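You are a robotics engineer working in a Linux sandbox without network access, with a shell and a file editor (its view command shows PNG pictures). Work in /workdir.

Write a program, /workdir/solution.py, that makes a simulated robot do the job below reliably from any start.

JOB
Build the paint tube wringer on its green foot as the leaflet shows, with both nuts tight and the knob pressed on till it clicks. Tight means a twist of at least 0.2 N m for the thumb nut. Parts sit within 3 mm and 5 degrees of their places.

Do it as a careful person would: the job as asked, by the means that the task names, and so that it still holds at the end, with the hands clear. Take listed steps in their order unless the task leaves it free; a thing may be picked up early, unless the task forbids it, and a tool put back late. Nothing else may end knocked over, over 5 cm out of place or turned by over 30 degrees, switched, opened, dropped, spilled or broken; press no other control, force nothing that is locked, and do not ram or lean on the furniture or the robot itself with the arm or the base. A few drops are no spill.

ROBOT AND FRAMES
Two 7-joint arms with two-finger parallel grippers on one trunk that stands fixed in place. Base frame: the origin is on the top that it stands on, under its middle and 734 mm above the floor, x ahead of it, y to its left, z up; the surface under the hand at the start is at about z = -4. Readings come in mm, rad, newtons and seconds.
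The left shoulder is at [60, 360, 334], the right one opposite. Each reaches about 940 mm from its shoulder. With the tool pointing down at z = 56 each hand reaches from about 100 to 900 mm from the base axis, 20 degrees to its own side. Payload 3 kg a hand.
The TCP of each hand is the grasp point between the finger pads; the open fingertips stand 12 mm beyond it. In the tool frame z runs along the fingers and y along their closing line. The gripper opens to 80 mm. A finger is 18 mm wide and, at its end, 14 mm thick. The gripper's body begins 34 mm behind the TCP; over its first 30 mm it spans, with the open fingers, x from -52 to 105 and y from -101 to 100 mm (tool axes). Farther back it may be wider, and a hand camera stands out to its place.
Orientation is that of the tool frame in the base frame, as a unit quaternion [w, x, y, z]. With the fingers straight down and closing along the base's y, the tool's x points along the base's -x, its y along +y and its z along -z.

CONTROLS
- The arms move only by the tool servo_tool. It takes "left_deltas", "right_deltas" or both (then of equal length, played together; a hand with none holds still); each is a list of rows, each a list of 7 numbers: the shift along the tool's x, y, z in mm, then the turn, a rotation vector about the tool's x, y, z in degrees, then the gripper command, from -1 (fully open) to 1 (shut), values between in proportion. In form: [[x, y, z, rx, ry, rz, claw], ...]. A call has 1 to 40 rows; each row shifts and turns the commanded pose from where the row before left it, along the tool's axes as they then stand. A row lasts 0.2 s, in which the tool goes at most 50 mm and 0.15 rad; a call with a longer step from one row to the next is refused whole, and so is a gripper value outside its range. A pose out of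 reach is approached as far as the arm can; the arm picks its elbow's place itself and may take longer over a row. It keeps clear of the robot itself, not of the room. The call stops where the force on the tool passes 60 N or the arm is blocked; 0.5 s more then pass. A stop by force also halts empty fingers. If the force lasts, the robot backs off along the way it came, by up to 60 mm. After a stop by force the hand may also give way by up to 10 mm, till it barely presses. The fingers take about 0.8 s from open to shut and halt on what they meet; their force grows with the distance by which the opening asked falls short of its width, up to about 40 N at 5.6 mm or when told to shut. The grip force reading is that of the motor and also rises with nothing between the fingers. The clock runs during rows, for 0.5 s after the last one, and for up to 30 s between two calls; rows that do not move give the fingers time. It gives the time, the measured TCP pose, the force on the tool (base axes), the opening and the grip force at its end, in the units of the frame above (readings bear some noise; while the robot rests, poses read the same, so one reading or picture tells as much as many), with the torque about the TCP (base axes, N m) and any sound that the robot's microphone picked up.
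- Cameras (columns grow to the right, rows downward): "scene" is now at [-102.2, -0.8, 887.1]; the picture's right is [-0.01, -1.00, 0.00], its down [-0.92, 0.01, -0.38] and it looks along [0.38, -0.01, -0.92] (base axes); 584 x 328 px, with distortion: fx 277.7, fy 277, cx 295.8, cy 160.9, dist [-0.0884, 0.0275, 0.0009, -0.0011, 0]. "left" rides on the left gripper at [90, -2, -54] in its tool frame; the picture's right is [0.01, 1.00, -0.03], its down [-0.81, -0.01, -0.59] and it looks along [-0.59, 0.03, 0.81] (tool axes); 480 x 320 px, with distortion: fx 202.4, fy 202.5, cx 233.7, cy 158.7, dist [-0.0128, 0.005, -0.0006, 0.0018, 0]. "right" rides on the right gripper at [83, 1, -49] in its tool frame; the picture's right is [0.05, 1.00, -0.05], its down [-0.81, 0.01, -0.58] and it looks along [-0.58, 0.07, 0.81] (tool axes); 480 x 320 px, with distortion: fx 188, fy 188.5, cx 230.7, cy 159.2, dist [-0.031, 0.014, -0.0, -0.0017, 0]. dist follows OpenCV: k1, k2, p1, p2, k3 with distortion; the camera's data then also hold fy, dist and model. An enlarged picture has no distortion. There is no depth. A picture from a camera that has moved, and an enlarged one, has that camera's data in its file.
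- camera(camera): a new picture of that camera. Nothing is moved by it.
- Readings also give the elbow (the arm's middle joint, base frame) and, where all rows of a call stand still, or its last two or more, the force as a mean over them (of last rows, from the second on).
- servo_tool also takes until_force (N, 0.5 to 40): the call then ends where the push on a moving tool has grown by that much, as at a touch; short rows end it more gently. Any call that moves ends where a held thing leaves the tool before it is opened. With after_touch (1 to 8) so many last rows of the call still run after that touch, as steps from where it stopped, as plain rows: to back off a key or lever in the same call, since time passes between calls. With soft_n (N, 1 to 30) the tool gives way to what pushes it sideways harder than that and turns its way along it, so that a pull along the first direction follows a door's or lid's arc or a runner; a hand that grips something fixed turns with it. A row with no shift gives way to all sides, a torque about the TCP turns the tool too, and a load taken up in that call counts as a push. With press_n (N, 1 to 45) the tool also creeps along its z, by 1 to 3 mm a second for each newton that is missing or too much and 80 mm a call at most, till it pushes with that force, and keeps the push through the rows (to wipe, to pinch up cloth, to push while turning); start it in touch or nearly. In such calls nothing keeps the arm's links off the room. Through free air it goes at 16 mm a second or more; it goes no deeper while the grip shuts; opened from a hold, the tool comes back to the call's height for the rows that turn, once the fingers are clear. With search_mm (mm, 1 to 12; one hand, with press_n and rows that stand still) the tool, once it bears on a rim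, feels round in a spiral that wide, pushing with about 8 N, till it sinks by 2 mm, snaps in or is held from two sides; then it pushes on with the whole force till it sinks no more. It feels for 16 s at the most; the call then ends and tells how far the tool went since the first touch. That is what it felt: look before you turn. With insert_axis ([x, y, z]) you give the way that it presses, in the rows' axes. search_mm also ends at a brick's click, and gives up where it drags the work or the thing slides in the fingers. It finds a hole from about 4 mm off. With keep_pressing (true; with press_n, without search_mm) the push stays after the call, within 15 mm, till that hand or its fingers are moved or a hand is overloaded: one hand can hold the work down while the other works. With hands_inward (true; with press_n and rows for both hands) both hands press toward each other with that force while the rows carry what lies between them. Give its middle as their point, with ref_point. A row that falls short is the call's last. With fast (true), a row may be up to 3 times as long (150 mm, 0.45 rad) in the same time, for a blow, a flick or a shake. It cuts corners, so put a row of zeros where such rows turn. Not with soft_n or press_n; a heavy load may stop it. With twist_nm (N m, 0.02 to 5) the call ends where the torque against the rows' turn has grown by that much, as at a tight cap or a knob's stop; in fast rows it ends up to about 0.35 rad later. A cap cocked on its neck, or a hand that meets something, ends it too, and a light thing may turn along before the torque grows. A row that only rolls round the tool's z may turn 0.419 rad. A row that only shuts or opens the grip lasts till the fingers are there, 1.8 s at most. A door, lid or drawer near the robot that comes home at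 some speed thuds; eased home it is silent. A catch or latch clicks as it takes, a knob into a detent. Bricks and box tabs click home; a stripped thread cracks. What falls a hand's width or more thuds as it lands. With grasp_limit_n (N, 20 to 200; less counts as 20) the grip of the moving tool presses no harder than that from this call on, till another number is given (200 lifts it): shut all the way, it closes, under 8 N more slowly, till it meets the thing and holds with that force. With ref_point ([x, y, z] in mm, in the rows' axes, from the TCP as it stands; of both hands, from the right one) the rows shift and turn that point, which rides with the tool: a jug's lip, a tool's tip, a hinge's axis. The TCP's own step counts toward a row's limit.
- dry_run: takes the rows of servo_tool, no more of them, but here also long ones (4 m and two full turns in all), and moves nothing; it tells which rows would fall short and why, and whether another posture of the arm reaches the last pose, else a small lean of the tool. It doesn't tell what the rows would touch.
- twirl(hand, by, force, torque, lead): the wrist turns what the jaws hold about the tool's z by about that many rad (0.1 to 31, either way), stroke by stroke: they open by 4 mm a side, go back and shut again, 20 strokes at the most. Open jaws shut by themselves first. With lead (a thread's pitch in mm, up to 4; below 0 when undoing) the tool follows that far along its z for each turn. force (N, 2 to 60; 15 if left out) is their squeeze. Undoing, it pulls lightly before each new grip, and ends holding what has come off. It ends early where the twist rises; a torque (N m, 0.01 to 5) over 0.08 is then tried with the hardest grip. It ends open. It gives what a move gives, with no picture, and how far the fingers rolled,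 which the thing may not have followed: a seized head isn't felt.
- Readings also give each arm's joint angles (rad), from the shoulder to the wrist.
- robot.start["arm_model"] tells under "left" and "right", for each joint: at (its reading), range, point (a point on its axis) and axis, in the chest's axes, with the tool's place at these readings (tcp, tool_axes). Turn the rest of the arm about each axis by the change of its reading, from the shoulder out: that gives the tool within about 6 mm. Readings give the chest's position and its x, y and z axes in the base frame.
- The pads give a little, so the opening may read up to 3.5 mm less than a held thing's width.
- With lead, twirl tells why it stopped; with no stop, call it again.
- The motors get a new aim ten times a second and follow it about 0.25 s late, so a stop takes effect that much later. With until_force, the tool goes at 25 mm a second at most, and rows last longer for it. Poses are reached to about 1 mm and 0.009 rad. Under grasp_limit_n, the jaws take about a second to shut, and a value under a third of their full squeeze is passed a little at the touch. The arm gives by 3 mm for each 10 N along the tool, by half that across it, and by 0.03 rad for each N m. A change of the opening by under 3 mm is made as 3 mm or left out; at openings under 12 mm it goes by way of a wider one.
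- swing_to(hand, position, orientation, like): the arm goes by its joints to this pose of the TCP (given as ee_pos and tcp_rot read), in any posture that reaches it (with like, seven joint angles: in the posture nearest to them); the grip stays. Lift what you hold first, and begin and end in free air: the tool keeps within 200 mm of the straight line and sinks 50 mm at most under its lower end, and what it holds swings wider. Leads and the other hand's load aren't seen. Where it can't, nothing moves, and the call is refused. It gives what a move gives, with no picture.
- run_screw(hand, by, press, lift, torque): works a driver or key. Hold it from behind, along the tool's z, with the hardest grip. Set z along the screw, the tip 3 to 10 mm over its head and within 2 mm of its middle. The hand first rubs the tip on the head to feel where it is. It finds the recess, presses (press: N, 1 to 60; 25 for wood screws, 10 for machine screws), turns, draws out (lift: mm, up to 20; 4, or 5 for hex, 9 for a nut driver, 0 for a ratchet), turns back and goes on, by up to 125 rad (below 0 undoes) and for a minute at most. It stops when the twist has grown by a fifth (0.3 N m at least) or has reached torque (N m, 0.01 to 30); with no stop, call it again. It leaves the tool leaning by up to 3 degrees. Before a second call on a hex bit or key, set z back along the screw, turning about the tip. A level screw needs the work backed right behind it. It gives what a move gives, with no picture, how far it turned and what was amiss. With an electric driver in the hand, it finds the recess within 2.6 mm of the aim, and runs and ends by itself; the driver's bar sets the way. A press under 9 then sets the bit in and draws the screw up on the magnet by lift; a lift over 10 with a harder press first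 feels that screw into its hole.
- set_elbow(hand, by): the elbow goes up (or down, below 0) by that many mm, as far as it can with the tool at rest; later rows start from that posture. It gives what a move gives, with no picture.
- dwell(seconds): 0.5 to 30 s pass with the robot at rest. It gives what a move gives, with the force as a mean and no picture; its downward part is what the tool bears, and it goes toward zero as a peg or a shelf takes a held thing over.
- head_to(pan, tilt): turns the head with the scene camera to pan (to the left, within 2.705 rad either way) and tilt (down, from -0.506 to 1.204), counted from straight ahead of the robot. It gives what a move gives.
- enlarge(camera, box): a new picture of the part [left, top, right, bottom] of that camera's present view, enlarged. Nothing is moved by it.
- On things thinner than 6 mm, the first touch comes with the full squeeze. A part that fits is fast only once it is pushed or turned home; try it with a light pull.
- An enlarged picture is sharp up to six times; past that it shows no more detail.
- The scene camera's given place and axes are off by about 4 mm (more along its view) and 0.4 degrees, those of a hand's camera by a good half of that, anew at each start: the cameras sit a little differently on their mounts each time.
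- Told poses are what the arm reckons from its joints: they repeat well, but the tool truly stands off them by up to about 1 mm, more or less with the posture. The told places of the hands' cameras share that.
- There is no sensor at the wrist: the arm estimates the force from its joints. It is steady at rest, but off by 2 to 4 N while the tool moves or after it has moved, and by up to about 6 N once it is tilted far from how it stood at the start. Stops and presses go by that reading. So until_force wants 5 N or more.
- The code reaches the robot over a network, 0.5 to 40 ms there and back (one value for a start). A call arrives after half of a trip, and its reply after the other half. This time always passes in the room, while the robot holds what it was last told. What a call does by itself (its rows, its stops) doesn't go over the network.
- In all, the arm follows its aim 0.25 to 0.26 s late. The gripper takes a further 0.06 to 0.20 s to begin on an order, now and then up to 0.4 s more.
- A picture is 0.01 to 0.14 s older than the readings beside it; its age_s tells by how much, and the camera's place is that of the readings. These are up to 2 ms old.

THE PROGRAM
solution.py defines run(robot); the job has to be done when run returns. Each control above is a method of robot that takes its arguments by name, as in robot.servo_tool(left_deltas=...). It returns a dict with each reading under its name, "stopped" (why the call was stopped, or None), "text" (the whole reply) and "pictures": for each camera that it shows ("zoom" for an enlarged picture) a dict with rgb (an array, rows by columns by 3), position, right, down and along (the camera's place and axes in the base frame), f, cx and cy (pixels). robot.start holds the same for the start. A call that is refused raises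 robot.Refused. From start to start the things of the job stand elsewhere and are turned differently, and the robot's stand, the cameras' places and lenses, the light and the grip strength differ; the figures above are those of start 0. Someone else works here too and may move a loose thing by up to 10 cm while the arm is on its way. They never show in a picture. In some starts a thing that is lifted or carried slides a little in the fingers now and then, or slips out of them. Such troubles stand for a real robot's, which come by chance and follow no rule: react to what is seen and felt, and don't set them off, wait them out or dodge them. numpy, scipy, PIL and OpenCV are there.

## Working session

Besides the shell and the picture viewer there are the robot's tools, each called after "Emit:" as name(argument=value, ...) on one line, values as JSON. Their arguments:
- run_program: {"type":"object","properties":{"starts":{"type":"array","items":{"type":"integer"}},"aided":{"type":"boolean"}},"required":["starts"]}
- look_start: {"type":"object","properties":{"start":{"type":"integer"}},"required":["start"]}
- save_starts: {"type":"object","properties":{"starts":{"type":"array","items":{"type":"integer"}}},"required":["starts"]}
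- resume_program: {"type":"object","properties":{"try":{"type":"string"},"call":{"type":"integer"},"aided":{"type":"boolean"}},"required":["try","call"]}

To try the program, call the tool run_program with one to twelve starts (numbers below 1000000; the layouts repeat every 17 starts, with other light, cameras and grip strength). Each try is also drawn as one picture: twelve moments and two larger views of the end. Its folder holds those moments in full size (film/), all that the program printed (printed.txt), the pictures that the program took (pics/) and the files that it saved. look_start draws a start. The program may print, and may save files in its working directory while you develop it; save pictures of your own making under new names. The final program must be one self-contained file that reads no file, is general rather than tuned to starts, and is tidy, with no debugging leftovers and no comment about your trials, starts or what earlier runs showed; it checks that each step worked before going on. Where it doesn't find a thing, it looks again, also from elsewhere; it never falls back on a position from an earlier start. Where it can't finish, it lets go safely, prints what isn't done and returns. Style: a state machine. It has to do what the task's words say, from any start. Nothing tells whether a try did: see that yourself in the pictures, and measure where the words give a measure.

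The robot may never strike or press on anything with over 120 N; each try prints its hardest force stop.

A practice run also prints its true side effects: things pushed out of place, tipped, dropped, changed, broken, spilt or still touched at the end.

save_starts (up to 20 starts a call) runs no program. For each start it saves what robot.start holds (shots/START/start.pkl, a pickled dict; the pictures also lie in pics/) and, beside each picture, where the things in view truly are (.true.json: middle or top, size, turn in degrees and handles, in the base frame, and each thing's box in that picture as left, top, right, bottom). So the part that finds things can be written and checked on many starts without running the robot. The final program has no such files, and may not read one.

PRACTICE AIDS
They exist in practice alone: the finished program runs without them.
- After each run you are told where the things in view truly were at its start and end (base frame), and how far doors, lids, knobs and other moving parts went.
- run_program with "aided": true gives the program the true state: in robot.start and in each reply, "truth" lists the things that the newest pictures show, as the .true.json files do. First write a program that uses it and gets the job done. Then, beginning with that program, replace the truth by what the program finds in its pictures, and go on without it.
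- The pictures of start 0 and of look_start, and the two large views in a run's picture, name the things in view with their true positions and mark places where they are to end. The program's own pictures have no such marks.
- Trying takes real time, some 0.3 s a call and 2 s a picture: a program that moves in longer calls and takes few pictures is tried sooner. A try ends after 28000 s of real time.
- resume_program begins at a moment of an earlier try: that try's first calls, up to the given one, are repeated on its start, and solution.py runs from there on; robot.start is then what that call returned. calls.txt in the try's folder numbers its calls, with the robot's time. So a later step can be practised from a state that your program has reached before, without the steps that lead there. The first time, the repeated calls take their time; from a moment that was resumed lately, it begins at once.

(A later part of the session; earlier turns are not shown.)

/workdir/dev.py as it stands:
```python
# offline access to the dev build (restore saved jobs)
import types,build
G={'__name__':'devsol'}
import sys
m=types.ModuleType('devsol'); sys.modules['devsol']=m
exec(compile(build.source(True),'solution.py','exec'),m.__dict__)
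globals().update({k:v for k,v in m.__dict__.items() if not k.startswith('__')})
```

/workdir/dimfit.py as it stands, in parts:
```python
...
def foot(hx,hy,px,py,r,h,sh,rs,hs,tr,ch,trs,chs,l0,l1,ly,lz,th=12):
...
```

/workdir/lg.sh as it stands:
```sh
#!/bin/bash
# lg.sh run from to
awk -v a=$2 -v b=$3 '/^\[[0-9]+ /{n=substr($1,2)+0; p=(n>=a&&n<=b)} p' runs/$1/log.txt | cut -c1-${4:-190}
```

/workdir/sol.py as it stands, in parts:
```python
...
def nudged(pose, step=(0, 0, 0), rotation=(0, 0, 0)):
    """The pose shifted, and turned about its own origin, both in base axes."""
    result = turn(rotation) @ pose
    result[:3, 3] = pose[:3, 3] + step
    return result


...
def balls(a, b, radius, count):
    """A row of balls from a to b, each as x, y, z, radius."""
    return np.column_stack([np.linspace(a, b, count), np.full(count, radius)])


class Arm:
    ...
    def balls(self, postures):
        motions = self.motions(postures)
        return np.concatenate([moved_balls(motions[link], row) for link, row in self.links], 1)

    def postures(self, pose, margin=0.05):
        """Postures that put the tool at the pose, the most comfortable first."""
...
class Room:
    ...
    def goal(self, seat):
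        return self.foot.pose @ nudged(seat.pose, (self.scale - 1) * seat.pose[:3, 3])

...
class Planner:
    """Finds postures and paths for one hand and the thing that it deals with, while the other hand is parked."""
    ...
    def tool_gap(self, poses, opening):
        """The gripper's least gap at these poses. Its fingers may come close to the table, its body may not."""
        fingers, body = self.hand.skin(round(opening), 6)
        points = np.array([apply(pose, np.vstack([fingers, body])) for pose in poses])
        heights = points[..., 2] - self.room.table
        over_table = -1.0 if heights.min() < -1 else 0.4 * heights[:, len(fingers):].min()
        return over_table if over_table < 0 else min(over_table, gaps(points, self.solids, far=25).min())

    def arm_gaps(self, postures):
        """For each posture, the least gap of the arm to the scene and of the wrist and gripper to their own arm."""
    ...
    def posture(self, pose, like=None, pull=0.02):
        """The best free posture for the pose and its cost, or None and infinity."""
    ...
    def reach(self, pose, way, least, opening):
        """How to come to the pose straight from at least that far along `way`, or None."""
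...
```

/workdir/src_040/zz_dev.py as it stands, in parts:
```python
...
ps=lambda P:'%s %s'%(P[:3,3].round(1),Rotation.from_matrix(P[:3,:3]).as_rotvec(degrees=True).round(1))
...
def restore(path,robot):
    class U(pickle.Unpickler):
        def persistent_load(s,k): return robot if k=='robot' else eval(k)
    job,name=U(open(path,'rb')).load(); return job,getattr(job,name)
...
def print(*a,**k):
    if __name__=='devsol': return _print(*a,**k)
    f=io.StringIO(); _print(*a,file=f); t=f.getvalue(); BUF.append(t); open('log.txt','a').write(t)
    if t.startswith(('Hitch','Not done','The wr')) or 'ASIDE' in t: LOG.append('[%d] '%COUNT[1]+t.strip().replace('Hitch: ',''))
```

Emit:
run_program(starts=[70,71,80,81,82,83,84,87,88,98], aided=true)

```text
start 70: the program ran to its end; ended at 717 s after 422 calls; force stops 0; side effects: none; picture: runs/042_start70/film.png
truly, at the start (base frame, mm): brass saddle middle [269.0, -284.0, 4.0], turned 151.0 degrees; brass saddle middle [180.0, -293.0, 4.0], turned -136.0 degrees; spacer block middle [389.0, -296.0, 4.0], turned 30.0 degrees; spacer block middle [380.0, -529.0, 4.0], turned 86.0 degrees; top block middle [196.0, -456.0, -1.0], turned 131.0 degrees; top block middle [38.0, -749.0, -1.0], turned -100.0 degrees; drive roller middle [318.0, -148.0, 11.0], turned 25.0 degrees; top roller middle [365.0, -113.0, 11.0], turned 25.0 degrees; bridge plate middle [320.0, -706.0, 11.0], turned -71.0 degrees; thumb nut middle [304.0, -353.0, -3.0], turned 107.0 degrees; thumb nut middle [448.0, -695.0, -3.0], turned 22.0 degrees; winding knob middle [321.0, -815.0, 17.0], turned 123.0 degrees; head rail middle [420.0, 43.0, -4.0], turned -29.0 degrees; roller board middle [340.0, -126.0, -4.0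], turned -65.0 degrees; bridge board middle [305.0, -751.0, -1.0], turned -71.0 degrees; steel cup middle [277.0, 77.0, 4.0], turned -79.0 degrees
truly, at the end (base frame, mm): brass saddle middle [306.0, -502.0, 15.0], turned 87.0 degrees; spacer block middle [306.0, -502.0, 44.0], turned 87.0 degrees; top block middle [306.0, -503.0, 67.0], turned 87.0 degrees; top block middle [85.0, -482.0, -1.0], turned 64.0 degrees; drive roller middle [308.0, -465.0, 29.0], turned -3.0 degrees; top roller middle [308.0, -453.0, 58.0], turned 177.0 degrees; bridge plate middle [320.0, -706.0, 11.0], turned -71.0 degrees; thumb nut middle [448.0, -695.0, -3.0], turned 22.0 degrees; winding knob middle [321.0, -815.0, 17.0], turned 123.0 degrees; easel base middle [379.0, 524.0, 7.0], turned -93.0 degrees
1403s 422 calls; [84] [84 189s] approach ASIDE top block [ 196. -456.    0.] right cost 5.9 lean 30 | [212] DROP | [215] the spacer block slipped out of the fingers. | [331] DROP | [334] the top block slipped out of the fingers. | [385] no hand can get at the top block. | [386] no hand has room over the top block. | [391] no hand can get at the top block. | [392] no hand has room over the top block. | [397] no hand can get at the top block. | [398] no hand has room over the top block. | [403] no hand can get at the top block. | [404] no hand has room over the top block. | [409] no hand can get at the top block. | [410] no hand has room over the top block. | [415] no hand can get at the top block. | [416] no hand has room over the top block. | [421] no hand can get at the top block. | [422] Not done: left top block, bridge plate, right thumb nut, left thumb nut, knob

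start 71: the program ran to its end; ended at 2672 s after 2057 calls; force stops 2, the hardest at 158 N; side effects: none; picture: runs/042_start71/film.png
truly, at the start (base frame, mm): brass saddle middle [276.0, -212.0, 10.0], turned 147.0 degrees; brass saddle middle [147.0, -75.0, 10.0], turned -119.0 degrees; spacer block middle [429.0, -281.0, 10.0], turned -110.0 degrees; top block middle [520.0, -482.0, 4.0], turned 13.0 degrees; top block middle [184.0, -32.0, 4.0], turned 106.0 degrees; drive roller middle [397.0, -143.0, 17.0], turned 37.0 degrees; top roller middle [455.0, -146.0, 17.0], turned 165.0 degrees; bridge plate middle [432.0, -499.0, 15.0], turned 98.0 degrees; thumb nut middle [533.0, -705.0, 1.0], turned 159.0 degrees; thumb nut middle [338.0, -460.0, 9.0], turned 98.0 degrees; winding knob middle [342.0, -593.0, 23.0], turned -20.0 degrees; leaflet middle [628.0, -259.0, 118.0], turned -85.0 degrees; roller board middle [428.0, -139.0, 0.0], turned -105.0 degrees; bridge board middle [370.0, -522.0, 2.0], turned -110.0 degrees; head rail middle [408.0, 247.0, 0.0], turned 45.0 degrees
truly, at the end (base frame, mm): brass saddle middle [348.0, -378.0, 22.0], turned 94.0 degrees; brass saddle middle [341.0, -268.0, 22.0], turned -86.0 degrees; spacer block middle [340.0, -268.0, 54.0], turned -86.0 degrees; spacer block middle [348.0, -377.0, 54.0], turned 94.0 degrees; top block middle [341.0, -268.0, 81.0], turned -86.0 degrees; top block middle [348.0, -378.0, 81.0], turned 94.0 degrees; drive roller middle [345.0, -336.0, 38.0], turned -176.0 degrees; top roller middle [344.0, -324.0, 70.0], turned 4.0 degrees; bridge plate middle [345.0, -323.0, 96.0], turned -86.0 degrees; thumb nut middle [352.0, -346.0, 107.0], turned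 122.0 degrees; winding knob middle [342.0, -593.0, 23.0], turned -20.0 degrees; easel base middle [292.0, 656.0, 11.0], turned -86.0 degrees
2958s 2057 calls; 17] DROP | [120] the brass saddle slipped out of the fingers. | [137] the brass saddle needs another grasp. | [151] the arm did not go the planned way. | [205] the left brass saddle is not fast in its place. | [530] no brass saddle is to be found. | [565] [565 1083s] approach ASIDE brass saddle [ 271. -291.   10.] left cost 29.4 lean 13 | [690] the right spacer block is not fast in its place. | [773] DROP | [776] the top block slipped out of the fingers. | [895] the left top block is not fast in its place. | [896] [896 1712s] approach ASIDE top block [ 341. -267.   86.] right cost 31.7 lean 44 | [917] [917 1783s] approach ASIDE top block [ 459. -317.    2.] right cost 27.2 lean 15 | [1008] DROP | [1011] the thumb nut slipped out of the fingers. | [1079] DROP | [1082] the thumb nut slipped out of the fingers. | [1330] no thumb nut is to be found. x4 | [2057] Not done: left thumb nut, knob

start 80: the program ran to its end; ended at 884 s after 493 calls; force stops 1, the hardest at 62 N; side effects: none; picture: runs/042_start80/film.png
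truly, at the start (base frame, mm): brass saddle middle [212.0, -73.0, 10.0], turned 101.0 degrees; brass saddle middle [97.0, -122.0, 10.0], turned -167.0 degrees; spacer block middle [63.0, 151.0, 10.0], turned -39.0 degrees; spacer block middle [228.0, -350.0, 10.0], turned -48.0 degrees; top block middle [415.0, 120.0, 5.0], turned -117.0 degrees; top block middle [156.0, -163.0, 5.0], turned 23.0 degrees; drive roller middle [449.0, -269.0, 17.0], turned 23.0 degrees; top roller middle [398.0, -304.0, 17.0], turned -157.0 degrees; bridge plate middle [288.0, 165.0, 17.0], turned 97.0 degrees; thumb nut middle [347.0, -325.0, 2.0], turned -36.0 degrees; thumb nut middle [471.0, -38.0, 2.0], turned -133.0 degrees; winding knob middle [302.0, 256.0, 23.0], turned 4.0 degrees; leaflet middle [611.0, 11.0, 122.0], turned -85.0 degrees; roller board middle [426.0, -291.0, 1.0], turned 113.0 degrees
truly, at the end (base frame, mm): brass saddle middle [351.0, -92.0, 21.0], turned 96.0 degrees; spacer block middle [351.0, -92.0, 50.0], turned -85.0 degrees; top block middle [352.0, -92.0, 74.0], turned -84.0 degrees; drive roller middle [348.0, -53.0, 35.0], turned -174.0 degrees; top roller middle [347.0, -42.0, 64.0], turned -174.0 degrees; bridge plate middle [347.0, -42.0, 87.0], turned 96.0 degrees; thumb nut middle [366.0, -90.0, 98.0], turned -67.0 degrees; thumb nut middle [327.0, 5.0, 98.0], turned -123.0 degrees; winding knob middle [354.0, -119.0, 35.0], turned 6.0 degrees; ledge middle [290.0, 686.0, 11.0], turned -68.0 degrees
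1108s 493 calls; [161] DROP | [164] the spacer block slipped out of the fingers. | [356] the thumb nut has moved. | [369] the thumb nut is not where it was. | [473] the arm did not go the planned way. | [493] The wringer is built.

start 81: the program ran to its end; ended at 1838 s after 789 calls; force stops 0; side effects: none; picture: runs/042_start81/film.png
truly, at the start (base frame, mm): brass saddle middle [160.0, 145.0, 8.0], turned 17.0 degrees; brass saddle middle [427.0, 22.0, 8.0], turned -58.0 degrees; spacer block middle [233.0, 282.0, 8.0], turned 38.0 degrees; spacer block middle [136.0, -202.0, 8.0], turned -113.0 degrees; top block middle [281.0, 229.0, 2.0], turned -88.0 degrees; top block middle [206.0, 108.0, 2.0], turned 16.0 degrees; drive roller middle [351.0, 392.0, 15.0], turned 158.0 degrees; top roller middle [415.0, 380.0, 15.0], turned 158.0 degrees; bridge plate middle [388.0, -160.0, 13.0], turned -118.0 degrees; thumb nut middle [164.0, 27.0, -1.0], turned 99.0 degrees; thumb nut middle [548.0, -244.0, -1.0], turned 100.0 degrees; winding knob middle [317.0, -238.0, 21.0], turned 152.0 degrees; leaflet middle [600.0, 141.0, 130.0], turned -88.0 degrees; roller board middle [385.0, 393.0, -3.0], turned -112.0 degrees; bridge board middle [347.0, -176.0, 0.0], turned -118.0 degrees
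truly, at the end (base frame, mm): brass saddle middle [319.0, 74.0, 21.0], turned -88.0 degrees; drive roller middle [317.0, 117.0, 36.0], turned -178.0 degrees; top roller middle [317.0, 129.0, 68.0], turned 2.0 degrees; bridge plate middle [317.0, 129.0, 95.0], turned -88.0 degrees; thumb nut middle [335.0, 74.0, 106.0], turned 118.0 degrees; thumb nut middle [299.0, 184.0, 106.0], turned -76.0 degrees; winding knob middle [320.0, 43.0, 36.0], turned 2.0 degrees
2509s 789 calls; -56.  -0.] left cost 38.6 lean 26 | [605] the fingers did not come round the thumb nut. | [607] [607 1694s] approach ASIDE thumb nut [372. -56.  -0.] right cost 39.4 lean 21 | [618] the fingers did not come round the thumb nut. | [620] [620 1757s] approach ASIDE thumb nut [373. -56.  -0.] left cost 39.7 lean 49 | [632] the fingers did not come round the thumb nut. | [634] [634 1826s] approach ASIDE thumb nut [373. -56.  -1.] right cost 40.6 lean 21 | [646] the fingers did not come round the thumb nut. | [648] [648 1897s] approach ASIDE thumb nut [373. -55.   0.] left cost 40.8 lean 48 | [662] the fingers did not come round the thumb nut. | [664] [664 1966s] approach ASIDE thumb nut [374. -54.  -1.] right cost 41.9 lean 49 | [676] the fingers did not come round the thumb nut. | [678] [678 2034s] approach ASIDE thumb nut [375. -51.  -0.] left cost 41.2 lean 21 | [789] The wringer is built.

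start 82: the program ran to its end; ended at 1629 s after 846 calls; force stops 1, the hardest at 60 N; side effects: none; picture: runs/042_start82/film.png
truly, at the start (base frame, mm): brass saddle middle [129.0, 168.0, 9.0], turned -120.0 degrees; brass saddle middle [216.0, 4.0, 9.0], turned -92.0 degrees; spacer block middle [280.0, -263.0, 9.0], turned -132.0 degrees; top block middle [382.0, 220.0, 4.0], turned 37.0 degrees; top block middle [270.0, 45.0, 4.0], turned -87.0 degrees; drive roller middle [328.0, -105.0, 15.0], turned 166.0 degrees; top roller middle [387.0, -107.0, 15.0], turned -14.0 degrees; bridge plate middle [330.0, 469.0, 16.0], turned 78.0 degrees; thumb nut middle [126.0, -152.0, 1.0], turned 44.0 degrees; thumb nut middle [132.0, -90.0, 1.0], turned 157.0 degrees; winding knob middle [306.0, 366.0, 23.0], turned -178.0 degrees; leaflet middle [525.0, 208.0, 126.0], turned -90.0 degrees; roller board middle [359.0, -100.0, -1.0], turned -104.0 degrees
truly, at the end (base frame, mm): brass saddle middle [268.0, 222.0, 22.0], turned -89.0 degrees; brass saddle middle [269.0, 112.0, 22.0], turned -89.0 degrees; spacer block middle [269.0, 113.0, 54.0], turned 91.0 degrees; spacer block middle [267.0, 222.0, 54.0], turned -89.0 degrees; drive roller middle [268.0, 156.0, 37.0], turned -179.0 degrees; bridge plate middle [269.0, 167.0, 95.0], turned -89.0 degrees; thumb nut middle [285.0, 113.0, 107.0], turned 141.0 degrees; thumb nut middle [252.0, 222.0, 107.0], turned -44.0 degrees; winding knob middle [269.0, 82.0, 37.0], turned 179.0 degrees
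2264s 846 calls; SIDE thumb nut [120. 108.   0.] left cost 41.7 lean 26 | [590] the arm did not go the planned way. | [634] [634 1574s] approach ASIDE thumb nut [120. 108.   0.] left cost 46.6 lean 26 | [645] the arm did not go the planned way. | [646] [646 1624s] approach ASIDE thumb nut [120. 108.   0.] right cost 51.7 lean 15 | [647] the arm did not go the planned way. | [648] [648 1661s] approach ASIDE thumb nut [120. 108.   0.] right cost 51.7 lean 15 | [656] the arm did not go the planned way. | [657] [657 1729s] approach ASIDE thumb nut [120. 108.   0.] right cost 51.7 lean 15 | [682] [682 1790s] approach ASIDE thumb nut [207. -12.   1.] right cost 35.2 lean 26 | [723] the thumb nut has to be taken anew. | [725] there is no free way for the arm. | [736] [736 1972s] approach ASIDE thumb nut [ 88. -99.   7.] left cost 9.3 lean 15 | [810] the knob needs another grasp. x2 | [846] The wringer is built.

start 83: the program ran to its end; ended at 1408 s after 758 calls; force stops 0; side effects: none; picture: runs/042_start83/film.png
truly, at the start (base frame, mm): brass saddle middle [372.0, -318.0, 12.0], turned 88.0 degrees; brass saddle middle [134.0, 179.0, 12.0], turned -26.0 degrees; spacer block middle [406.0, 198.0, 12.0], turned -127.0 degrees; spacer block middle [238.0, -260.0, 12.0], turned -159.0 degrees; top block middle [421.0, 109.0, 7.0], turned 61.0 degrees; top block middle [285.0, 272.0, 7.0], turned 108.0 degrees; drive roller middle [349.0, 326.0, 19.0], turned 3.0 degrees; top roller middle [413.0, 342.0, 19.0], turned 3.0 degrees; bridge plate middle [480.0, -97.0, 20.0], turned -109.0 degrees; thumb nut middle [375.0, -17.0, 4.0], turned -42.0 degrees; thumb nut middle [463.0, 50.0, 4.0], turned -64.0 degrees; winding knob middle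 [482.0, -221.0, 26.0], turned -162.0 degrees; leaflet middle [605.0, 130.0, 125.0], turned -83.0 degrees; bridge board middle [459.0, -154.0, 6.0], turned -72.0 degrees; roller board middle [381.0, 340.0, 2.0], turned -87.0 degrees
truly, at the end (base frame, mm): brass saddle middle [342.0, 35.0, 24.0], turned 96.0 degrees; spacer block middle [343.0, 35.0, 56.0], turned 96.0 degrees; drive roller middle [338.0, 77.0, 40.0], turned 6.0 degrees; top roller middle [337.0, 88.0, 71.0], turned 6.0 degrees; bridge plate middle [338.0, 88.0, 96.0], turned -84.0 degrees; thumb nut middle [358.0, 36.0, 108.0], turned 82.0 degrees; thumb nut middle [316.0, 140.0, 108.0], turned -38.0 degrees; winding knob middle [345.0, 5.0, 40.0], turned 6.0 degrees; steel cup middle [247.0, 584.0, 13.0], turned -96.0 degrees
2125s 758 calls; [68] DROP | [71] the brass saddle slipped out of the fingers. | [80] [80 126s] approach ASIDE brass saddle [134. 178.  13.] right cost 2.4 lean 15 | [144] DROP | [147] the brass saddle slipped out of the fingers. | [163] the brass saddle is not where it was. | [280] DROP | [283] the spacer block slipped out of the fingers. | [369] the fingers did not come round the top block. x2 | [468] DROP | [471] the bridge plate slipped out of the fingers. | [488] the bridge plate needs another grasp. | [489] [489 1467s] approach ASIDE thumb nut [375. -18.   4.] left cost 1.2 lean 15 | [558] DROP | [561] the thumb nut slipped out of the fingers. | [627] DROP | [630] the thumb nut slipped out of the fingers. | [729] the knob is not fast in its place. | [758] The wringer is built.

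start 84: the program ran to its end; ended at 1195 s after 667 calls; force stops 1, the hardest at 82 N; side effects: none; picture: runs/042_start84/film.png
truly, at the start (base frame, mm): brass saddle middle [164.0, -117.0, 15.0], turned -120.0 degrees; brass saddle middle [211.0, 73.0, 15.0], turned -32.0 degrees; spacer block middle [324.0, 316.0, 15.0], turned 64.0 degrees; spacer block middle [246.0, -4.0, 15.0], turned 76.0 degrees; top block middle [322.0, 263.0, 10.0], turned -88.0 degrees; top block middle [170.0, 15.0, 10.0], turned 174.0 degrees; drive roller middle [420.0, 241.0, 21.0], turned -7.0 degrees; top roller middle [486.0, 245.0, 21.0], turned -7.0 degrees; bridge plate middle [381.0, -269.0, 22.0], turned -111.0 degrees; thumb nut middle [390.0, -108.0, 7.0], turned 30.0 degrees; thumb nut middle [481.0, 112.0, 7.0], turned 28.0 degrees; winding knob middle [393.0, -375.0, 29.0], turned 28.0 degrees; roller board middle [454.0, 248.0, 5.0], turned -97.0 degrees; leaflet middle [622.0, -25.0, 125.0], turned -96.0 degrees; bridge board middle [356.0, -304.0, 9.0], turned -62.0 degrees; head rail middle [480.0, 537.0, 5.0], turned 10.0 degrees
truly, at the end (base frame, mm): brass saddle middle [334.0, -47.0, 28.0], turned -97.0 degrees; spacer block middle [334.0, -47.0, 60.0], turned 84.0 degrees; drive roller middle [338.0, -3.0, 44.0], turned 174.0 degrees; top roller middle [340.0, 8.0, 76.0], turned 174.0 degrees; bridge plate middle [340.0, 9.0, 102.0], turned -97.0 degrees; thumb nut middle [330.0, 65.0, 113.0], turned 8.0 degrees; thumb nut middle [350.0, -48.0, 113.0], turned 1.0 degrees; winding knob middle [330.0, -77.0, 44.0], turned 173.0 degrees; steel cup middle [357.0, 605.0, 15.0], turned -103.0 degrees; steel cup middle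 [343.0, 488.0, 15.0], turned -91.0 degrees
1759s 667 calls; [105] the brass saddle slipped out of the fingers. | [117] [117 205s] approach ASIDE brass saddle [ 180. -202.    5.] left cost 27.8 lean 14 | [243] the right spacer block is not fast in its place. | [245] the arm did not go the planned way. | [398] the right top block is not fast in its place. | [429] DROP | [432] the top block slipped out of the fingers. | [454] the arm did not go the planned way. | [573] DROP | [576] the thumb nut slipped out of the fingers. | [667] The wringer is built.

start 87: the program ran to its end; ended at 1186 s after 613 calls; force stops 0; side effects: none; picture: runs/042_start87/film.png
truly, at the start (base frame, mm): brass saddle middle [269.0, -284.0, 4.0], turned 151.0 degrees; brass saddle middle [180.0, -293.0, 4.0], turned -136.0 degrees; spacer block middle [389.0, -296.0, 4.0], turned 30.0 degrees; spacer block middle [380.0, -529.0, 4.0], turned 86.0 degrees; top block middle [196.0, -456.0, -1.0], turned 131.0 degrees; drive roller middle [318.0, -148.0, 11.0], turned 25.0 degrees; top roller middle [365.0, -113.0, 11.0], turned 25.0 degrees; bridge plate middle [320.0, -706.0, 11.0], turned -71.0 degrees; thumb nut middle [304.0, -353.0, -3.0], turned 107.0 degrees; thumb nut middle [448.0, -695.0, -3.0], turned 22.0 degrees; winding knob middle [321.0, -815.0, 17.0], turned 123.0 degrees; head rail middle [420.0, 43.0, -4.0], turned -29.0 degrees; leaflet middle [592.0, -469.0, 118.0], turned -93.0 degrees; roller board middle [340.0, -126.0, -4.0], turned -65.0 degrees; bridge board middle [305.0, -751.0, -1.0], turned -71.0 degrees
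truly, at the end (base frame, mm): brass saddle middle [305.0, -502.0, 15.0], turned 87.0 degrees; brass saddle middle [310.0, -405.0, 15.0], turned -93.0 degrees; spacer block middle [311.0, -405.0, 44.0], turned -93.0 degrees; spacer block middle [306.0, -502.0, 44.0], turned 87.0 degrees; top block middle [311.0, -405.0, 67.0], turned -93.0 degrees; top block middle [306.0, -503.0, 67.0], turned -94.0 degrees; drive roller middle [308.0, -464.0, 29.0], turned -3.0 degrees; top roller middle [309.0, -454.0, 57.0], turned 177.0 degrees; bridge plate middle [309.0, -455.0, 80.0], turned -93.0 degrees; thumb nut middle [297.0, -405.0, 91.0], turned -150.0 degrees; thumb nut middle [320.0, -503.0, 91.0], turned 177.0 degrees; winding knob middle [304.0, -529.0, 29.0], turned -3.0 degrees; easel base middle [379.0, 524.0, 7.0], turned -93.0 degrees
1840s 613 calls; [66] [66 149s] approach ASIDE top block [ 197. -456.    0.] right cost 7.1 lean 30 | [195] DROP | [198] the spacer block slipped out of the fingers. | [356] the left top block caught on its way down. x3 | [421] DROP | [424] the bridge plate slipped out of the fingers. | [519] DROP | [522] the thumb nut slipped out of the fingers. | [613] The wringer is built.

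start 88: the program ran to its end; ended at 1591 s after 891 calls; force stops 0; side effects: none; picture: runs/042_start88/film.png
truly, at the start (base frame, mm): brass saddle middle [276.0, -212.0, 10.0], turned 147.0 degrees; brass saddle middle [147.0, -75.0, 10.0], turned -119.0 degrees; spacer block middle [429.0, -281.0, 10.0], turned -110.0 degrees; spacer block middle [233.0, -603.0, 10.0], turned 74.0 degrees; top block middle [520.0, -482.0, 4.0], turned 13.0 degrees; top block middle [184.0, -32.0, 4.0], turned 106.0 degrees; drive roller middle [397.0, -143.0, 17.0], turned 37.0 degrees; top roller middle [455.0, -146.0, 17.0], turned 165.0 degrees; bridge plate middle [432.0, -499.0, 15.0], turned 98.0 degrees; thumb nut middle [533.0, -705.0, 1.0], turned 159.0 degrees; thumb nut middle [338.0, -460.0, 9.0], turned 98.0 degrees; winding knob middle [342.0, -594.0, 23.0], turned 160.0 degrees; bridge board middle [370.0, -522.0, 2.0], turned -110.0 degrees; leaflet middle [628.0, -259.0, 118.0], turned -85.0 degrees; roller board middle [428.0, -139.0, 0.0], turned -105.0 degrees
truly, at the end (base frame, mm): brass saddle middle [341.0, -268.0, 22.0], turned 94.0 degrees; brass saddle middle [348.0, -377.0, 22.0], turned -86.0 degrees; spacer block middle [341.0, -268.0, 54.0], turned -86.0 degrees; spacer block middle [348.0, -377.0, 54.0], turned 94.0 degrees; top block middle [349.0, -378.0, 81.0], turned 94.0 degrees; top block middle [341.0, -268.0, 81.0], turned -86.0 degrees; drive roller middle [346.0, -334.0, 38.0], turned -176.0 degrees; top roller middle [344.0, -322.0, 70.0], turned -176.0 degrees; bridge plate middle [345.0, -323.0, 95.0], turned -86.0 degrees; thumb nut middle [325.0, -270.0, 107.0], turned -127.0 degrees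; winding knob middle [351.0, -408.0, 38.0], turned 4.0 degrees; easel base middle [292.0, 656.0, 11.0], turned -86.0 degrees
2492s 891 calls; he brass saddle slipped out of the fingers. | [126] the brass saddle has to be taken anew. | [131] the hand was stopped on its way. | [160] the brass saddle slipped out of the fingers. | [191] no hand can get at the brass saddle. | [253] DROP | [256] the brass saddle slipped out of the fingers. x2 | [405] DROP | [408] the spacer block slipped out of the fingers. | [424] the spacer block needs another grasp. | [446] the spacer block slipped out of the fingers. | [557] DROP | [560] the top block slipped out of the fingers. | [622] DROP | [625] the bridge plate slipped out of the fingers. | [651] no hand can get at the bridge plate. | [692] DROP | [695] the thumb nut slipped out of the fingers. | [751] [751 2164s] approach ASIDE thumb nut [ 513. -762.    3.] right cost 33.1 lean 49 | [845] the knob has slid in the fingers. | [847] the knob has to be taken anew. | [891] The wringer is built.

start 98: the program ran to its end; ended at 1298 s after 680 calls; force stops 0; side effects: none; picture: runs/042_start98/film.png
truly, at the start (base frame, mm): brass saddle middle [160.0, 145.0, 8.0], turned 17.0 degrees; brass saddle middle [427.0, 22.0, 8.0], turned -58.0 degrees; spacer block middle [233.0, 282.0, 8.0], turned 38.0 degrees; spacer block middle [136.0, -202.0, 8.0], turned -113.0 degrees; top block middle [281.0, 229.0, 2.0], turned -88.0 degrees; top block middle [206.0, 108.0, 2.0], turned 16.0 degrees; drive roller middle [351.0, 392.0, 15.0], turned 158.0 degrees; top roller middle [415.0, 380.0, 15.0], turned 158.0 degrees; bridge plate middle [388.0, -160.0, 13.0], turned -118.0 degrees; thumb nut middle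 [164.0, 27.0, -1.0], turned 99.0 degrees; thumb nut middle [548.0, -244.0, -1.0], turned 100.0 degrees; winding knob middle [317.0, -238.0, 21.0], turned 152.0 degrees; leaflet middle [601.0, 141.0, 130.0], turned -88.0 degrees; roller board middle [385.0, 392.0, -3.0], turned -112.0 degrees; head rail middle [364.0, 691.0, -2.0], turned 2.0 degrees; bridge board middle [347.0, -176.0, 0.0], turned -118.0 degrees
truly, at the end (base frame, mm): brass saddle middle [319.0, 73.0, 21.0], turned -88.0 degrees; drive roller middle [317.0, 117.0, 36.0], turned 2.0 degrees; top roller middle [317.0, 130.0, 68.0], turned -178.0 degrees; bridge plate middle [317.0, 129.0, 95.0], turned -87.0 degrees; thumb nut middle [335.0, 74.0, 106.0], turned 146.0 degrees; thumb nut middle [299.0, 184.0, 106.0], turned 31.0 degrees; winding knob middle [320.0, 43.0, 36.0], turned 2.0 degrees
1885s 680 calls; [75] DROP | [78] the brass saddle slipped out of the fingers. | [97] no hand can get at the brass saddle. | [153] DROP | [156] the brass saddle slipped out of the fingers. | [273] DROP | [276] the spacer block slipped out of the fingers. | [370] DROP | [373] the top block slipped out of the fingers. | [386] [386 1158s] approach ASIDE top block [215.  56.  -2.] right cost 28.2 lean 15 | [515] DROP | [518] the thumb nut slipped out of the fingers. | [588] DROP | [591] the thumb nut slipped out of the fingers. | [680] The wringer is built.
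```

```bash
cd /workdir; for s in 71 80 82 84; do echo == $s; grep -n "STOP" runs/042_start$s/log.txt | grep -v "changed by as much\|twist\|sank\|turns too hard" | cut -c1-260; done; ./lg.sh 042_start71 108 215 170
```

```text
== 71
112:   STOP servo_tool stopped in row 24 (left hand): the force on the tool passed its limit at 158 N (the readings are from after the stop); the commanded pose is now the measured one
114:   STOP servo_tool stopped in row 1 (left hand): the force on the tool passed its limit at 87 N (the readings are from after the stop); the commanded pose is now the measured one
== 80
316:   STOP swing_to stopped (left hand): the force on the tool passed its limit at 62 N (the readings are from after the stop); the commanded pose is now the measured one
== 82
416:   STOP swing_to stopped (left hand): the force on the tool passed its limit at 60 N (the readings are from after the stop); the commanded pose is now the measured one
== 84
66:   STOP swing_to stopped (left hand): the held thing left the tool; the commanded pose is now the measured one
155:   STOP swing_to stopped (right hand): the force on the tool passed its limit at 82 N (the readings are from after the stop); the commanded pose is now the measured one
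[110 266s] grasp
   038 near brass saddle d [ 0.1 -0.2  0.2] [ 0.2 -0.1 -0.1] sup 0.89/143 
   DROP brass saddle [-172.  259.   47.]
Hitch: the brass saddle slipped out of the fingers.
[120 277s] recover
[122 278s] survey
   039 scan_black knob [ 272.  -841.4   21.6] [118.4 -16.4 119.3] sup 0.42/79 [0.12 0.34 1.  ]
   040 scan_brass brass saddle [ 153.4 -101.2   -2.9] [ 88.9 -17.6 -18.6] sup 0.90/199 [0.68 0.22 1.  ]
   041 scan_black knob [ 205.2 -836.1   22.5] [118.3 -17.1 118.6] sup 0.34/86 [0.15 0.27 1.  ]
[131 294s] choose
[131 372s] approach left brass saddle [ 153. -101.   -3.] left cost 13.1 lean 15
[135 385s] inspect
   042 part brass saddle d [-1.5  2.2  4.3] [-0.  -0.5  0.2] sup 0.83/164 0.792
Hitch: the brass saddle needs another grasp.
[137 388s] recover
[138 388s] choose
[138 411s] approach left brass saddle [152. -99.   1.] right cost 14.9 lean 15
   REFUSED swing_to it found no way there; nothing moved
   from [ 0.19 -0.49  0.71  2.93 -2.23 -0.5  -1.08] to [-0.36 -0.2   1.26  2.94 -2.29 -0.23 -1.07] [ 144. -164.   93.]
   REFUSED swing_to it found no way there; nothing moved
   from [-0.07 -0.34  0.98  2.93 -2.27 -0.36 -1.06] to [-0.36 -0.2   1.26  2.94 -2.29 -0.23 -1.07] [ 144. -164.   93.]
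   REFUSED swing_to it found no way there; nothing moved
   from [-0.07 -0.34  0.98  2.93 -2.27 -0.36 -1.06] to [-0.21 -0.27  1.12  2.94 -2.28 -0.3  -1.07] [ 148. -160.  107.]
   REFUSED swing_to it found no way there; nothing moved
   from [-0.12 -0.3   1.03  2.93 -2.29 -0.33 -1.06] to [-0.21 -0.27  1.12  2.94 -2.28 -0.3  -1.07] [ 148. -160.  107.]
Hitch: the arm did not go the planned way.
[151 424s] recover
[152 425s] choose
[152 461s] approach left brass saddle [152. -99.   1.] left cost 15.3 lean 0
[161 473s] inspect
   043 part top block d [-0.2 -0.  -0.1] [ 0.1 -0.  -0.1] sup 0.96/146 0.947
   044 part brass saddle d [0.3 1.2 0.3] [-0.2  0.2  0.2] sup 0.96/122 0.945
[164 477s] grasp
   045 near brass saddle d [-0.  -0.1  0.5] [ 0.1 -0.4 -0. ] sup 0.96/117 
[170 484s] carry
   046 held brass saddle d [ 1.2  0.7 -0.8] [0.  0.3 0. ] sup 0.93/95 -0.049
   REFUSED swing_to it found no way there; nothing moved
   from [ 0.04  0.38  1.21  2.37  0.12  0.75 -0.86] to [0.1  0.89 0.98 2.05 2.44 0.77 1.31] [ 339. -262.  184.]
[175 498s] align
   047 held brass saddle d [ 0.5 -1.7  0. ] [ 0.3  0.1 -0.1] sup 0.88/94 -0.049
   048 foot foot d [-1.1  0.3 -0.1] [ 0.1  0.  -0.2] sup 0.78/285 0.83/138 0.806
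[180 503s] lower
   STOP servo_tool stopped in row 24 (left hand): the force on the tool passed its limit at 158 N (the readings are from after the stop); the commanded pose is now the me
   advanced -6.0 [ 11.3 -13.7 -27. ]
   STOP servo_tool stopped in row 1 (left hand): the force on the tool passed its limit at 87 N (the readings are from after the stop); the commanded pose is now the meas
   STOP servo_tool stopped in row 4 (left hand): the force on the tool changed by as much as was asked; the commanded pose now lies on the row's line, as far along as the
   advanced 2.0 [ 1.3 -1.7  4.4]
   049 held brass saddle d [ 0.9 -3.6 -0.1] [ 0.  -0.2  0.7] sup 0.89/92 -0.349
   lowered [-0.2 -1.7  1.9] [ 4.4 -1.9  0.2] [ 1.3 -1.7  4.4]
[185 514s] check
   050 foot foot d [-1.   0.1 -0.3] [ 0.1 -0.  -0.2] sup 0.72/331 0.81/169 0.756
   051 check brass saddle d [0. 0. 0.] [0. 0. 0.] sup 0.00/0 
   052 foot foot d [0.4 0.1 0.1] [-0.2 -0.2  0. ] sup 0.79/569 0.76/521 0.774
   053 check brass saddle d [ 0.1 -0.6 64.5] [0.4 0.5 0.9] sup 0.22/174 
   054 foot foot d [ 0.6  0.  -0.5] [ 0.1 -0.2 -0. ] sup 0.77/528 0.76/528 0.765
   055 check brass saddle d [-0.3 -0.1 44. ] [  13.7 -179.2   -0.3] sup 0.19/122 
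[205 538s] reject
Hitch: the left brass saddle is not fast in its place.
[205 538s] recover
[206 539s] choose
[206 539s] survey
   056 scan_black knob [ 188.7 -844.4   21.5] [ 32.9 -85.8  32.7] sup 0.24/128 [0.12 0.21 1.  ]
[213 547s] search
   057 scan_brass thumb nut [ 286.2 -279.7   15.1] [-115.5  -21.7 -115.6] sup 0.30/70 [0.23 0.24 0.  ]
   058 scan_black knob [ 300.3 -274.9   23. ] [ 27.5 -86.3  27.8] sup 0.24/118 [0.1  0.21 0.  ]
   059 scan_brass thumb nut [ 276.6 -284.7   15.8] [ 32.2 -85.1  32.5] sup 0.30/85 [0.2  0.22 1.  ]
   060 scan_black knob [ 344.6 -386.9   24. ] [ 71.3 -66.5  72.8] sup 0.36/111 [-0.4 -0.1  1. ]
   061 scan_brass brass saddle [ 286.7 -295.5   16.7] [ 46.9 173.   -0.3] sup 0.28/140 [0.2  0.16 1.  ]
   062 scan_black spacer block [ 350.4 -369.    29.7] [ 73.1 -67.2  72.6] sup 0.19/102 [-0.2  -0.45  0.  ]
   063 scan_black spacer block [ 392.6 -380.6   25.8] [  2.4 -90.6   4.1] sup 0.33/161 [0.22 0.17 0.  ]
   064 scan_brass brass saddle [ 266.  -291.     1.9] [ 83.9 -35.2 -35.8] sup 0.36/169 [0.25 0.18 1.  ]
   065 scan_black spacer block [ 329.2 -395.9   30. ] [ 12.6 -89.3  12.3] sup 0.11/146 [ 0.03 -0.02  0.  ]
   066 scan_brass brass saddle [ 292.6 -266.1   17.4] [ -86.3 -157.7    0.5] sup 0.34/155 [0.29 0.23 0.  ]
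   067 scan_brass brass saddle [ 257.5 -285.1    1. ] [79.5 53.  51.5] sup 0.26/137 [0.2  0.19 1.  ]
   068 scan_black knob [ 319.5 -395.6   16.4] [-0.9 -0.   7.5] sup 0.18/155 [0.11 0.13 0.  ]
   069 scan_black knob [ 397.  -383.3   22.6] [126.7  -0.4 127.5] sup 0.25/182 [0.22 0.24 0.  ]
   070 scan_brass brass saddle [ 285.4 -311.2   18.5] [-19.6 -88.4 -19.1] sup 0.28/107 [0.19 0.14 1.  ]
   071 scan_black knob [ 316.4 -395.2   13. ] [ 71.9 -66.7  72.8] sup 0.27/161 [0.08 0.24 0.  ]
   072 scan_brass thumb nut [ 293.6 -283.2   15.2] [-54.7 -77.5 -54.6] sup 0.37/48 [0.15 0.23 0.  ]
   073 scan_brass brass saddle [ 267.1 -291.     1.6] [ 87.8 -26.3 -26.5] sup 0.33/89 [0.21 0.19 1.  ]
   074 scan_black knob [ 506.  -130.1    6.2] [-179.5  -11.8    0.5] sup 0.17/113 [0.04 0.13 0.  ]
   075 scan_black knob [ 431.1 -308.    13.9] [-72.4 -67.5 -72.1] sup 0.19/114 [0.09 0.16 0.  ]
   076 scan_brass brass saddle [ 274.  -293.6   25.1] [-93.8 -49.7 -93.4] sup 0.36/106 [0.28 0.27 1.  ]
   077 scan_brass brass saddle [ 304.3 -261.5   20.8] [-46.2 -81.1 -43.7] sup 0.47/141 [0.29 0.18 0.  ]
   078 scan_black knob [ -48.5 -651.9   12.7] [  4.4 -89.7   4.4] sup 0.22/129 [0.17 0.21 1.  ]
   079 scan_brass thumb nut [ 292.2 -287.3    9.3] [ 0.1 -0.1  1. ] sup 0.25/54 [0.15 0.23 0.  ]
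   080 scan_brass thumb nut [ 291.  -301.1    8.8] [-0.1  0.  19.5] sup 0.24/37 [0.14 0.19 0.  ]
   081 scan_black knob [ 409.3 -413.4   22.4] [-61.8 -74.1 -61.4] sup 0.22/130 [0.18 0.2  0.  ]
   082 scan_black spacer block [ 354.6 -388.4   26.4] [ 33.7 -85.2  34.3] sup 0.12/96 [-0.01 -0.14  1.  ]
   083 scan_brass thumb nut [ 270.6 -270.7    0.1] [ 0.  -0.1 10.3] sup 0.25/62 [0.23 0.24 1.  ]
   084 scan_brass brass saddle [ 269.1 -294.8   12.8] [ 86.5 -32.8 -32.4] sup 0.35/175 [0.28 0.18 1.  ]
   085 scan_black spacer block [ 384.7 -214.5    9.2] [-0.6 -1.  74.8] sup 0.17/130 [0.15 0.1  0.  ]
   086 scan_black knob [ 359.1 -248.4   22.4] [105.2 -36.5 105.2] sup 0.26/49 [0.1  0.15 0.  ]
   087 scan_brass brass saddle [ 294.7 -268.2   18.8] [ -86.4 -157.4    0.8] sup 0.35/126 [0.28 0.22 0.  ]
   088 scan_brass brass saddle [ 272.5 -291.1   11.2] [ 83.6 -41.5 -41.4] sup 0.27/159 [0.22 0.19 1.  ]
   089 scan_black spacer block [ -76.6 -232.3    0.3] [69.2 69.2 72.2] sup 0.18/190 [0.14 0.12 1.  ]
   090 scan_black knob [ -46.5 -586.9   14.2] [-65.  -71.7 -65.2] sup 0.22/141 [0.13 0.21 1.  ]
   091 scan_black knob [ 307.2 -386.9   14.8] [ -3.2 -89.9  -3.2] sup 0.31/137 [0.26 0.29 0.  ]
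   092 scan_black knob [ 282.  -348.3   13.8] [-126.4   -3.1 -125.3] sup 0.31/153 [0.18 0.28 0.  ]
   093 scan_black knob [ 399.8 -388.1   23. ] [ 67.5 -70.7  67.3] sup 0.20/180 [0.17 0.2  0.  ]
   094 scan_brass brass saddle [ 284.7 -307.9   25.2] [ 48.5 -80.6  47.9] sup 0.33/159 [0.26 0.18 1.  ]
   095 scan_black knob [ 348.5 -389.    13.7] [-60.9 -74.3 -60.8] sup 0.17/69 [-0.46 -0.17  0.  ]
   096 scan_black knob [ 321.1 -392.2   23. ] [  5.5 -89.1   5.6] sup 0.37/133 [0.21 0.34 0.  ]
   097 scan_black knob [ 392.  -387.9   24.1] [-123.5   -5.4 -125.9] sup 0.45/161 [0.24 0.38 0.  ]
   098 scan_black knob [-97.7 134.2  13.7] [-67.2 -70.6 -67.2] sup 0.21/143 [0.16 0.19 1.  ]
   099 scan_black knob [248.9 221.9   8.3] [179.2  11.7  -0.6] sup 0.65/56 [0.18 0.47 0.  ]
   100 scan_black knob [ 128.7 -987.3   12.8] [-27.6 -86.9 -27.6] sup 0.22/157 [0.2 0.2 0. ]
   101 scan_black knob [252.2 213.5  22.1] [-32.3 -85.3 -32.6] sup 0.47/128 [0.16 0.47 0.  ]
   102 scan_black knob [253.7 157.2  10.9] [176.8 -11.   13.4] sup 0.52/125 [0.17 0.41 0.  ]
   103 scan_brass brass saddle [ 268.5 -286.8   11.2] [ 83.1 -41.2 -41.2] sup 0.30/162 [0.25 0.2  1.  ]
   104 scan_black knob [248.3 152.4  21. ] [-79.7 -63.5 -78. ] sup 0.45/129 [0.18 0.45 0.  ]
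   105 scan_black spacer block [ 369.8 -392.3   26.9] [109.5 -30.5 109.9] sup 0.09/182 [ 0.05 -0.15  0.  ]
   106 scan_black knob [ 394.2 -387.2   13.9] [ 77.9 -63.1  78.1] sup 0.21/174 [0.11 0.2  0.  ]
   107 scan_brass brass saddle [ 273.1 -303.6   27.8] [-31.6 -85.4 -30.1] sup 0.37/128 [0.26 0.25 1.  ]
   108 scan_black knob [ -52.8 -513.5   12.3] [ 73.  -67.2  72.6] sup 0.28/141 [0.17 0.26 1.  ]
   109 scan_black knob [ 342.2 -397.9   21.8] [-66.2 -70.5 -66.9] sup 0.22/121 [0.07 0.2  0.  ]
   110 scan_black knob [ 281.6 -964.2   13.5] [  4.1 -90.2   4.1] sup 0.20/124 [0.18 0.19 0.  ]
   111 scan_red top block [396.2 346.9   2.9] [0.7 0.1 4.3] sup 0.32/161 [0.32 1.  ]
   112 scan_black knob [248.4 156.2  15.7] [-14.6 -89.4 -14.5] sup 0.44/128 [0.17 0.44 1.  ]
   113 scan_black knob [242.8 221.8  10.2] [-26.  -86.3 -26.4] sup 0.44/126 [0.14 0.44 1.  ]
   114 scan_black knob [252.7 213.   21.7] [-14.9 -89.2 -14.8] sup 0.38/128 [0.15 0.38 1.  ]
   115 scan_black knob [247.1 159.   12.8] [-30.  -87.4 -29.4] sup 0.42/127 [0.17 0.42 1.  ]
   116 scan_black knob [406.4 339.7  13.3] [  3.9 -89.6   3.9] sup 0.35/138 [0.3  0.33 0.  ]
   117 scan_black knob [ -73.7 -238.    13.9] [ 72.3 -67.2  72.4] sup 0.22/137 [0.12 0.2  1.  ]
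   118 scan_brass brass saddle [ 270.5 -289.2   13.3] [ 83.8 -37.4 -36.1] sup 0.35/173 [0.3  0.21 1.  ]
   119 scan_brass thumb nut [ 269.3 -276.2   -0.4] [-0.  -0.  -0.2] sup 0.26/64 [0.15 0.25 1.  ]
   120 scan_black knob [248.6 222.4  12.8] [-71.8 -68.2 -71.2] sup 0.44/129 [0.18 0.44 1.  ]
   121 scan_black knob [255.4 149.2  21.7] [173.4   0.1  11.7] sup 0.56/123 [0.2  0.46 0.  ]
   122 scan_black knob [248.4 159.8  11.8] [  0.  -89.6   0. ] sup 0.45/127 [0.16 0.45 1.  ]
   123 scan_black knob [ 296.2 -948.6   22.4] [ 98.9 -43.8  99.1] sup 0.23/153 [0.2  0.21 0.  ]
   124 scan_black knob [-261.6  148.7   13.9] [-79.7 -62.  -79.6] sup 0.30/158 [0.23 0.27 1.  ]
   125 scan_black knob [ -77.  -135.7   22.4] [ 72.9 -66.3  73.5] sup 0.24/109 [0.17 0.23 1.  ]
   126 scan_black knob [-270.    87.8   22.1] [ 97.2 -46.   97. ] sup 0.05/180 [0.05 0.05 1.  ]
   127 scan_black knob [ -37.6 -757.9   22.5] [-72.4 -67.5 -72.1] sup 0.21/138 [0.16 0.2  1.  ]
   128 scan_red top block [384.5 351.4  16.5] [-0.1 -0.1  4.4] sup 0.32/158 [0.32 1.  ]
   129 scan_brass brass saddle [282.6 336.4   8.3] [-0.2 -0.5  3.6] sup 0.34/171 [0.34 0.25 0.  ]
   130 scan_black spacer block [386.7 349.7  -1.8] [89.6  3.   3.6] sup 0.29/192 [0.25 0.22 0.  ]
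   131 scan_black spacer block [ 299.7 -972.5    8.4] [-0.2 -0.1 41.5] sup 0.23/192 [0.21 0.2  0.  ]
   132 scan_red top block [389.3 333.1  12.9] [-0.7  0.3  4.6] sup 0.33/153 [0.33 1.  ]
   133 scan_black knob [245.7 219.5  12.6] [-22.9 -88.3 -22.7] sup 0.44/127 [0.16 0.44 1.  ]
   134 scan_black knob [248.6 155.8  15.4] [-22.5 -88.8 -22.2] sup 0.47/128 [0.17 0.47 1.  ]
   135 scan_black knob [253.6 211.4  16.2] [174.7  11.7   9.7] sup 0.45/132 [0.16 0.35 0.  ]
   136 scan_black knob [405.5 325.6  22.1] [  4. -90.   4.] sup 0.42/155 [0.2  0.36 0.  ]
   137 scan_black knob [251.1 153.6  19. ] [-22.4 -88.4 -22.2] sup 0.49/128 [0.15 0.49 1.  ]
Hitch: no brass saddle is to be found.
```

```bash
cd /workdir; cat > lg.sh <<'E'
#!/bin/bash
# lg.sh run from to [width] ; scan_ lines under 0.5 are hidden
awk -v a=$2 -v b=$3 '/^\[[0-9]+ /{n=substr($1,2)+0; p=(n>=a&&n<=b)} p' runs/$1/log.txt | grep -v "scan_.* sup 0\.[0-4]" | sed 's/: the force on the tool changed by as much.*/ touch/' | cut -c1-${4:-170}
E
sed -n 173,188p runs/042_start71/calls.txt; cat > /tmp/a.py <<'E'
from dev import *
job,state=restore('runs/042_start71/job0175.pkl',None)
room=job.room; h=job.hand; print(ps(h.pose),h.pose[:3,:3].round(2),h.posture,h.arm.limits.T); print(ps(job.reach.pose),ps(job.target),ps(room.goal(job.seat)),room.table,ps(room.foot.pose))
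P=Planner(room,h,job.thing); q=h.posture
for s in np.linspace(1,0,8):
    pose=nudged(job.reach.pose,s*job.reach.way_out); qs=h.arm.postures(pose,0.0); q=qs[np.abs(qs-q).sum(1).argmin()]
    b=h.arm.balls(q[None])[0]
    print(pose[2,3].round(),q,P.arm_gaps(q[None]),P.tool_gap([pose],h.width).round(1),(b[7:,2]-b[7:,3]).min().round()-room.table)
print(P.posture(job.reach.pose))
E
python3 - < /tmp/a.py; ls runs/042_start71/film runs/042_start71/pics | head -20; ls runs/042_start71/job01[78]* runs/042_start71/job020*
```

```text
173 262.2 s enlarge
174 262.2 s enlarge
175 263.5 s servo_tool
176 269.3 s servo_tool
177 269.9 s servo_tool
178 271.4 s servo_tool
179 271.4 s enlarge
180 272.8 s servo_tool
181 274.7 s servo_tool
182 274.7 s enlarge
183 274.7 s enlarge
184 274.8 s enlarge
185 277.6 s swing_to
186 279.9 s swing_to
187 282.4 s swing_to
188 284.9 s swing_to
[ 339.9 -262.3  184.6] [90.   3.8  3.8] [[ 1.    0.    0.08]
 [ 0.08 -0.   -1.  ]
 [ 0.    1.   -0.  ]] [0.1  0.89 0.99 2.05 2.44 0.77 1.3 ] [[-2.86 -1.73 -2.86  0.1  -2.86 -0.58 -3.65]
 [ 2.86  1.73  2.86  3.04  2.86  3.12  2.08]]
[ 339.4 -262.1   96.9] [90.   3.8  3.7] [ 340.8 -268.2   96.6] [0.  0.  4.4] [ 340.8 -268.2   21.6] [0.  0.  4.4] -7.0931783098923304 [ 345.  -322.7    5.6] [0.  0.  4.4]
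184.0 [0.1  0.89 0.98 2.05 2.44 0.77 1.31] [40.] 25.0 136.09317830989232
172.0 [0.12 0.9  0.95 2.05 2.43 0.79 1.31] [40.] 22.6 124.09317830989232
159.0 [0.14 0.92 0.92 2.04 2.42 0.81 1.31] [40.] 12.6 111.09317830989232
147.0 [0.16 0.94 0.9  2.03 2.41 0.83 1.31] [40.] 4.0 99.09317830989232
134.0 [0.19 0.95 0.87 2.02 2.4  0.85 1.31] [40.] 3.2 86.09317830989232
122.0 [0.21 0.97 0.84 2.01 2.39 0.87 1.31] [40.] 2.1 74.09317830989232
109.0 [0.23 0.99 0.82 1.99 2.38 0.89 1.31] [40.] 2.1 61.09317830989233
97.0 [0.24 1.01 0.79 1.98 2.38 0.9  1.31] [39.01] 0.8 49.09317830989233
(array([0.31, 0.96, 0.72, 1.99, 2.4 , 0.95, 1.36]), np.float64(2.819312800406588))
runs/042_start71/film:
00_0s.png
01_44s.png
02_114s.png
03_261s.png
04_407s.png
05_621s.png
06_862s.png
07_1059s.png
08_1308s.png
09_1859s.png
10_2287s.png
11_2672s.png

runs/042_start71/pics:
000_left.json
000_left.png
000_right.json
000_right.png
000_scene.json
runs/042_start71/job0175.pkl
runs/042_start71/job0185.pkl
runs/042_start71/job0205.pkl
runs/042_start71/job0206.pkl
```

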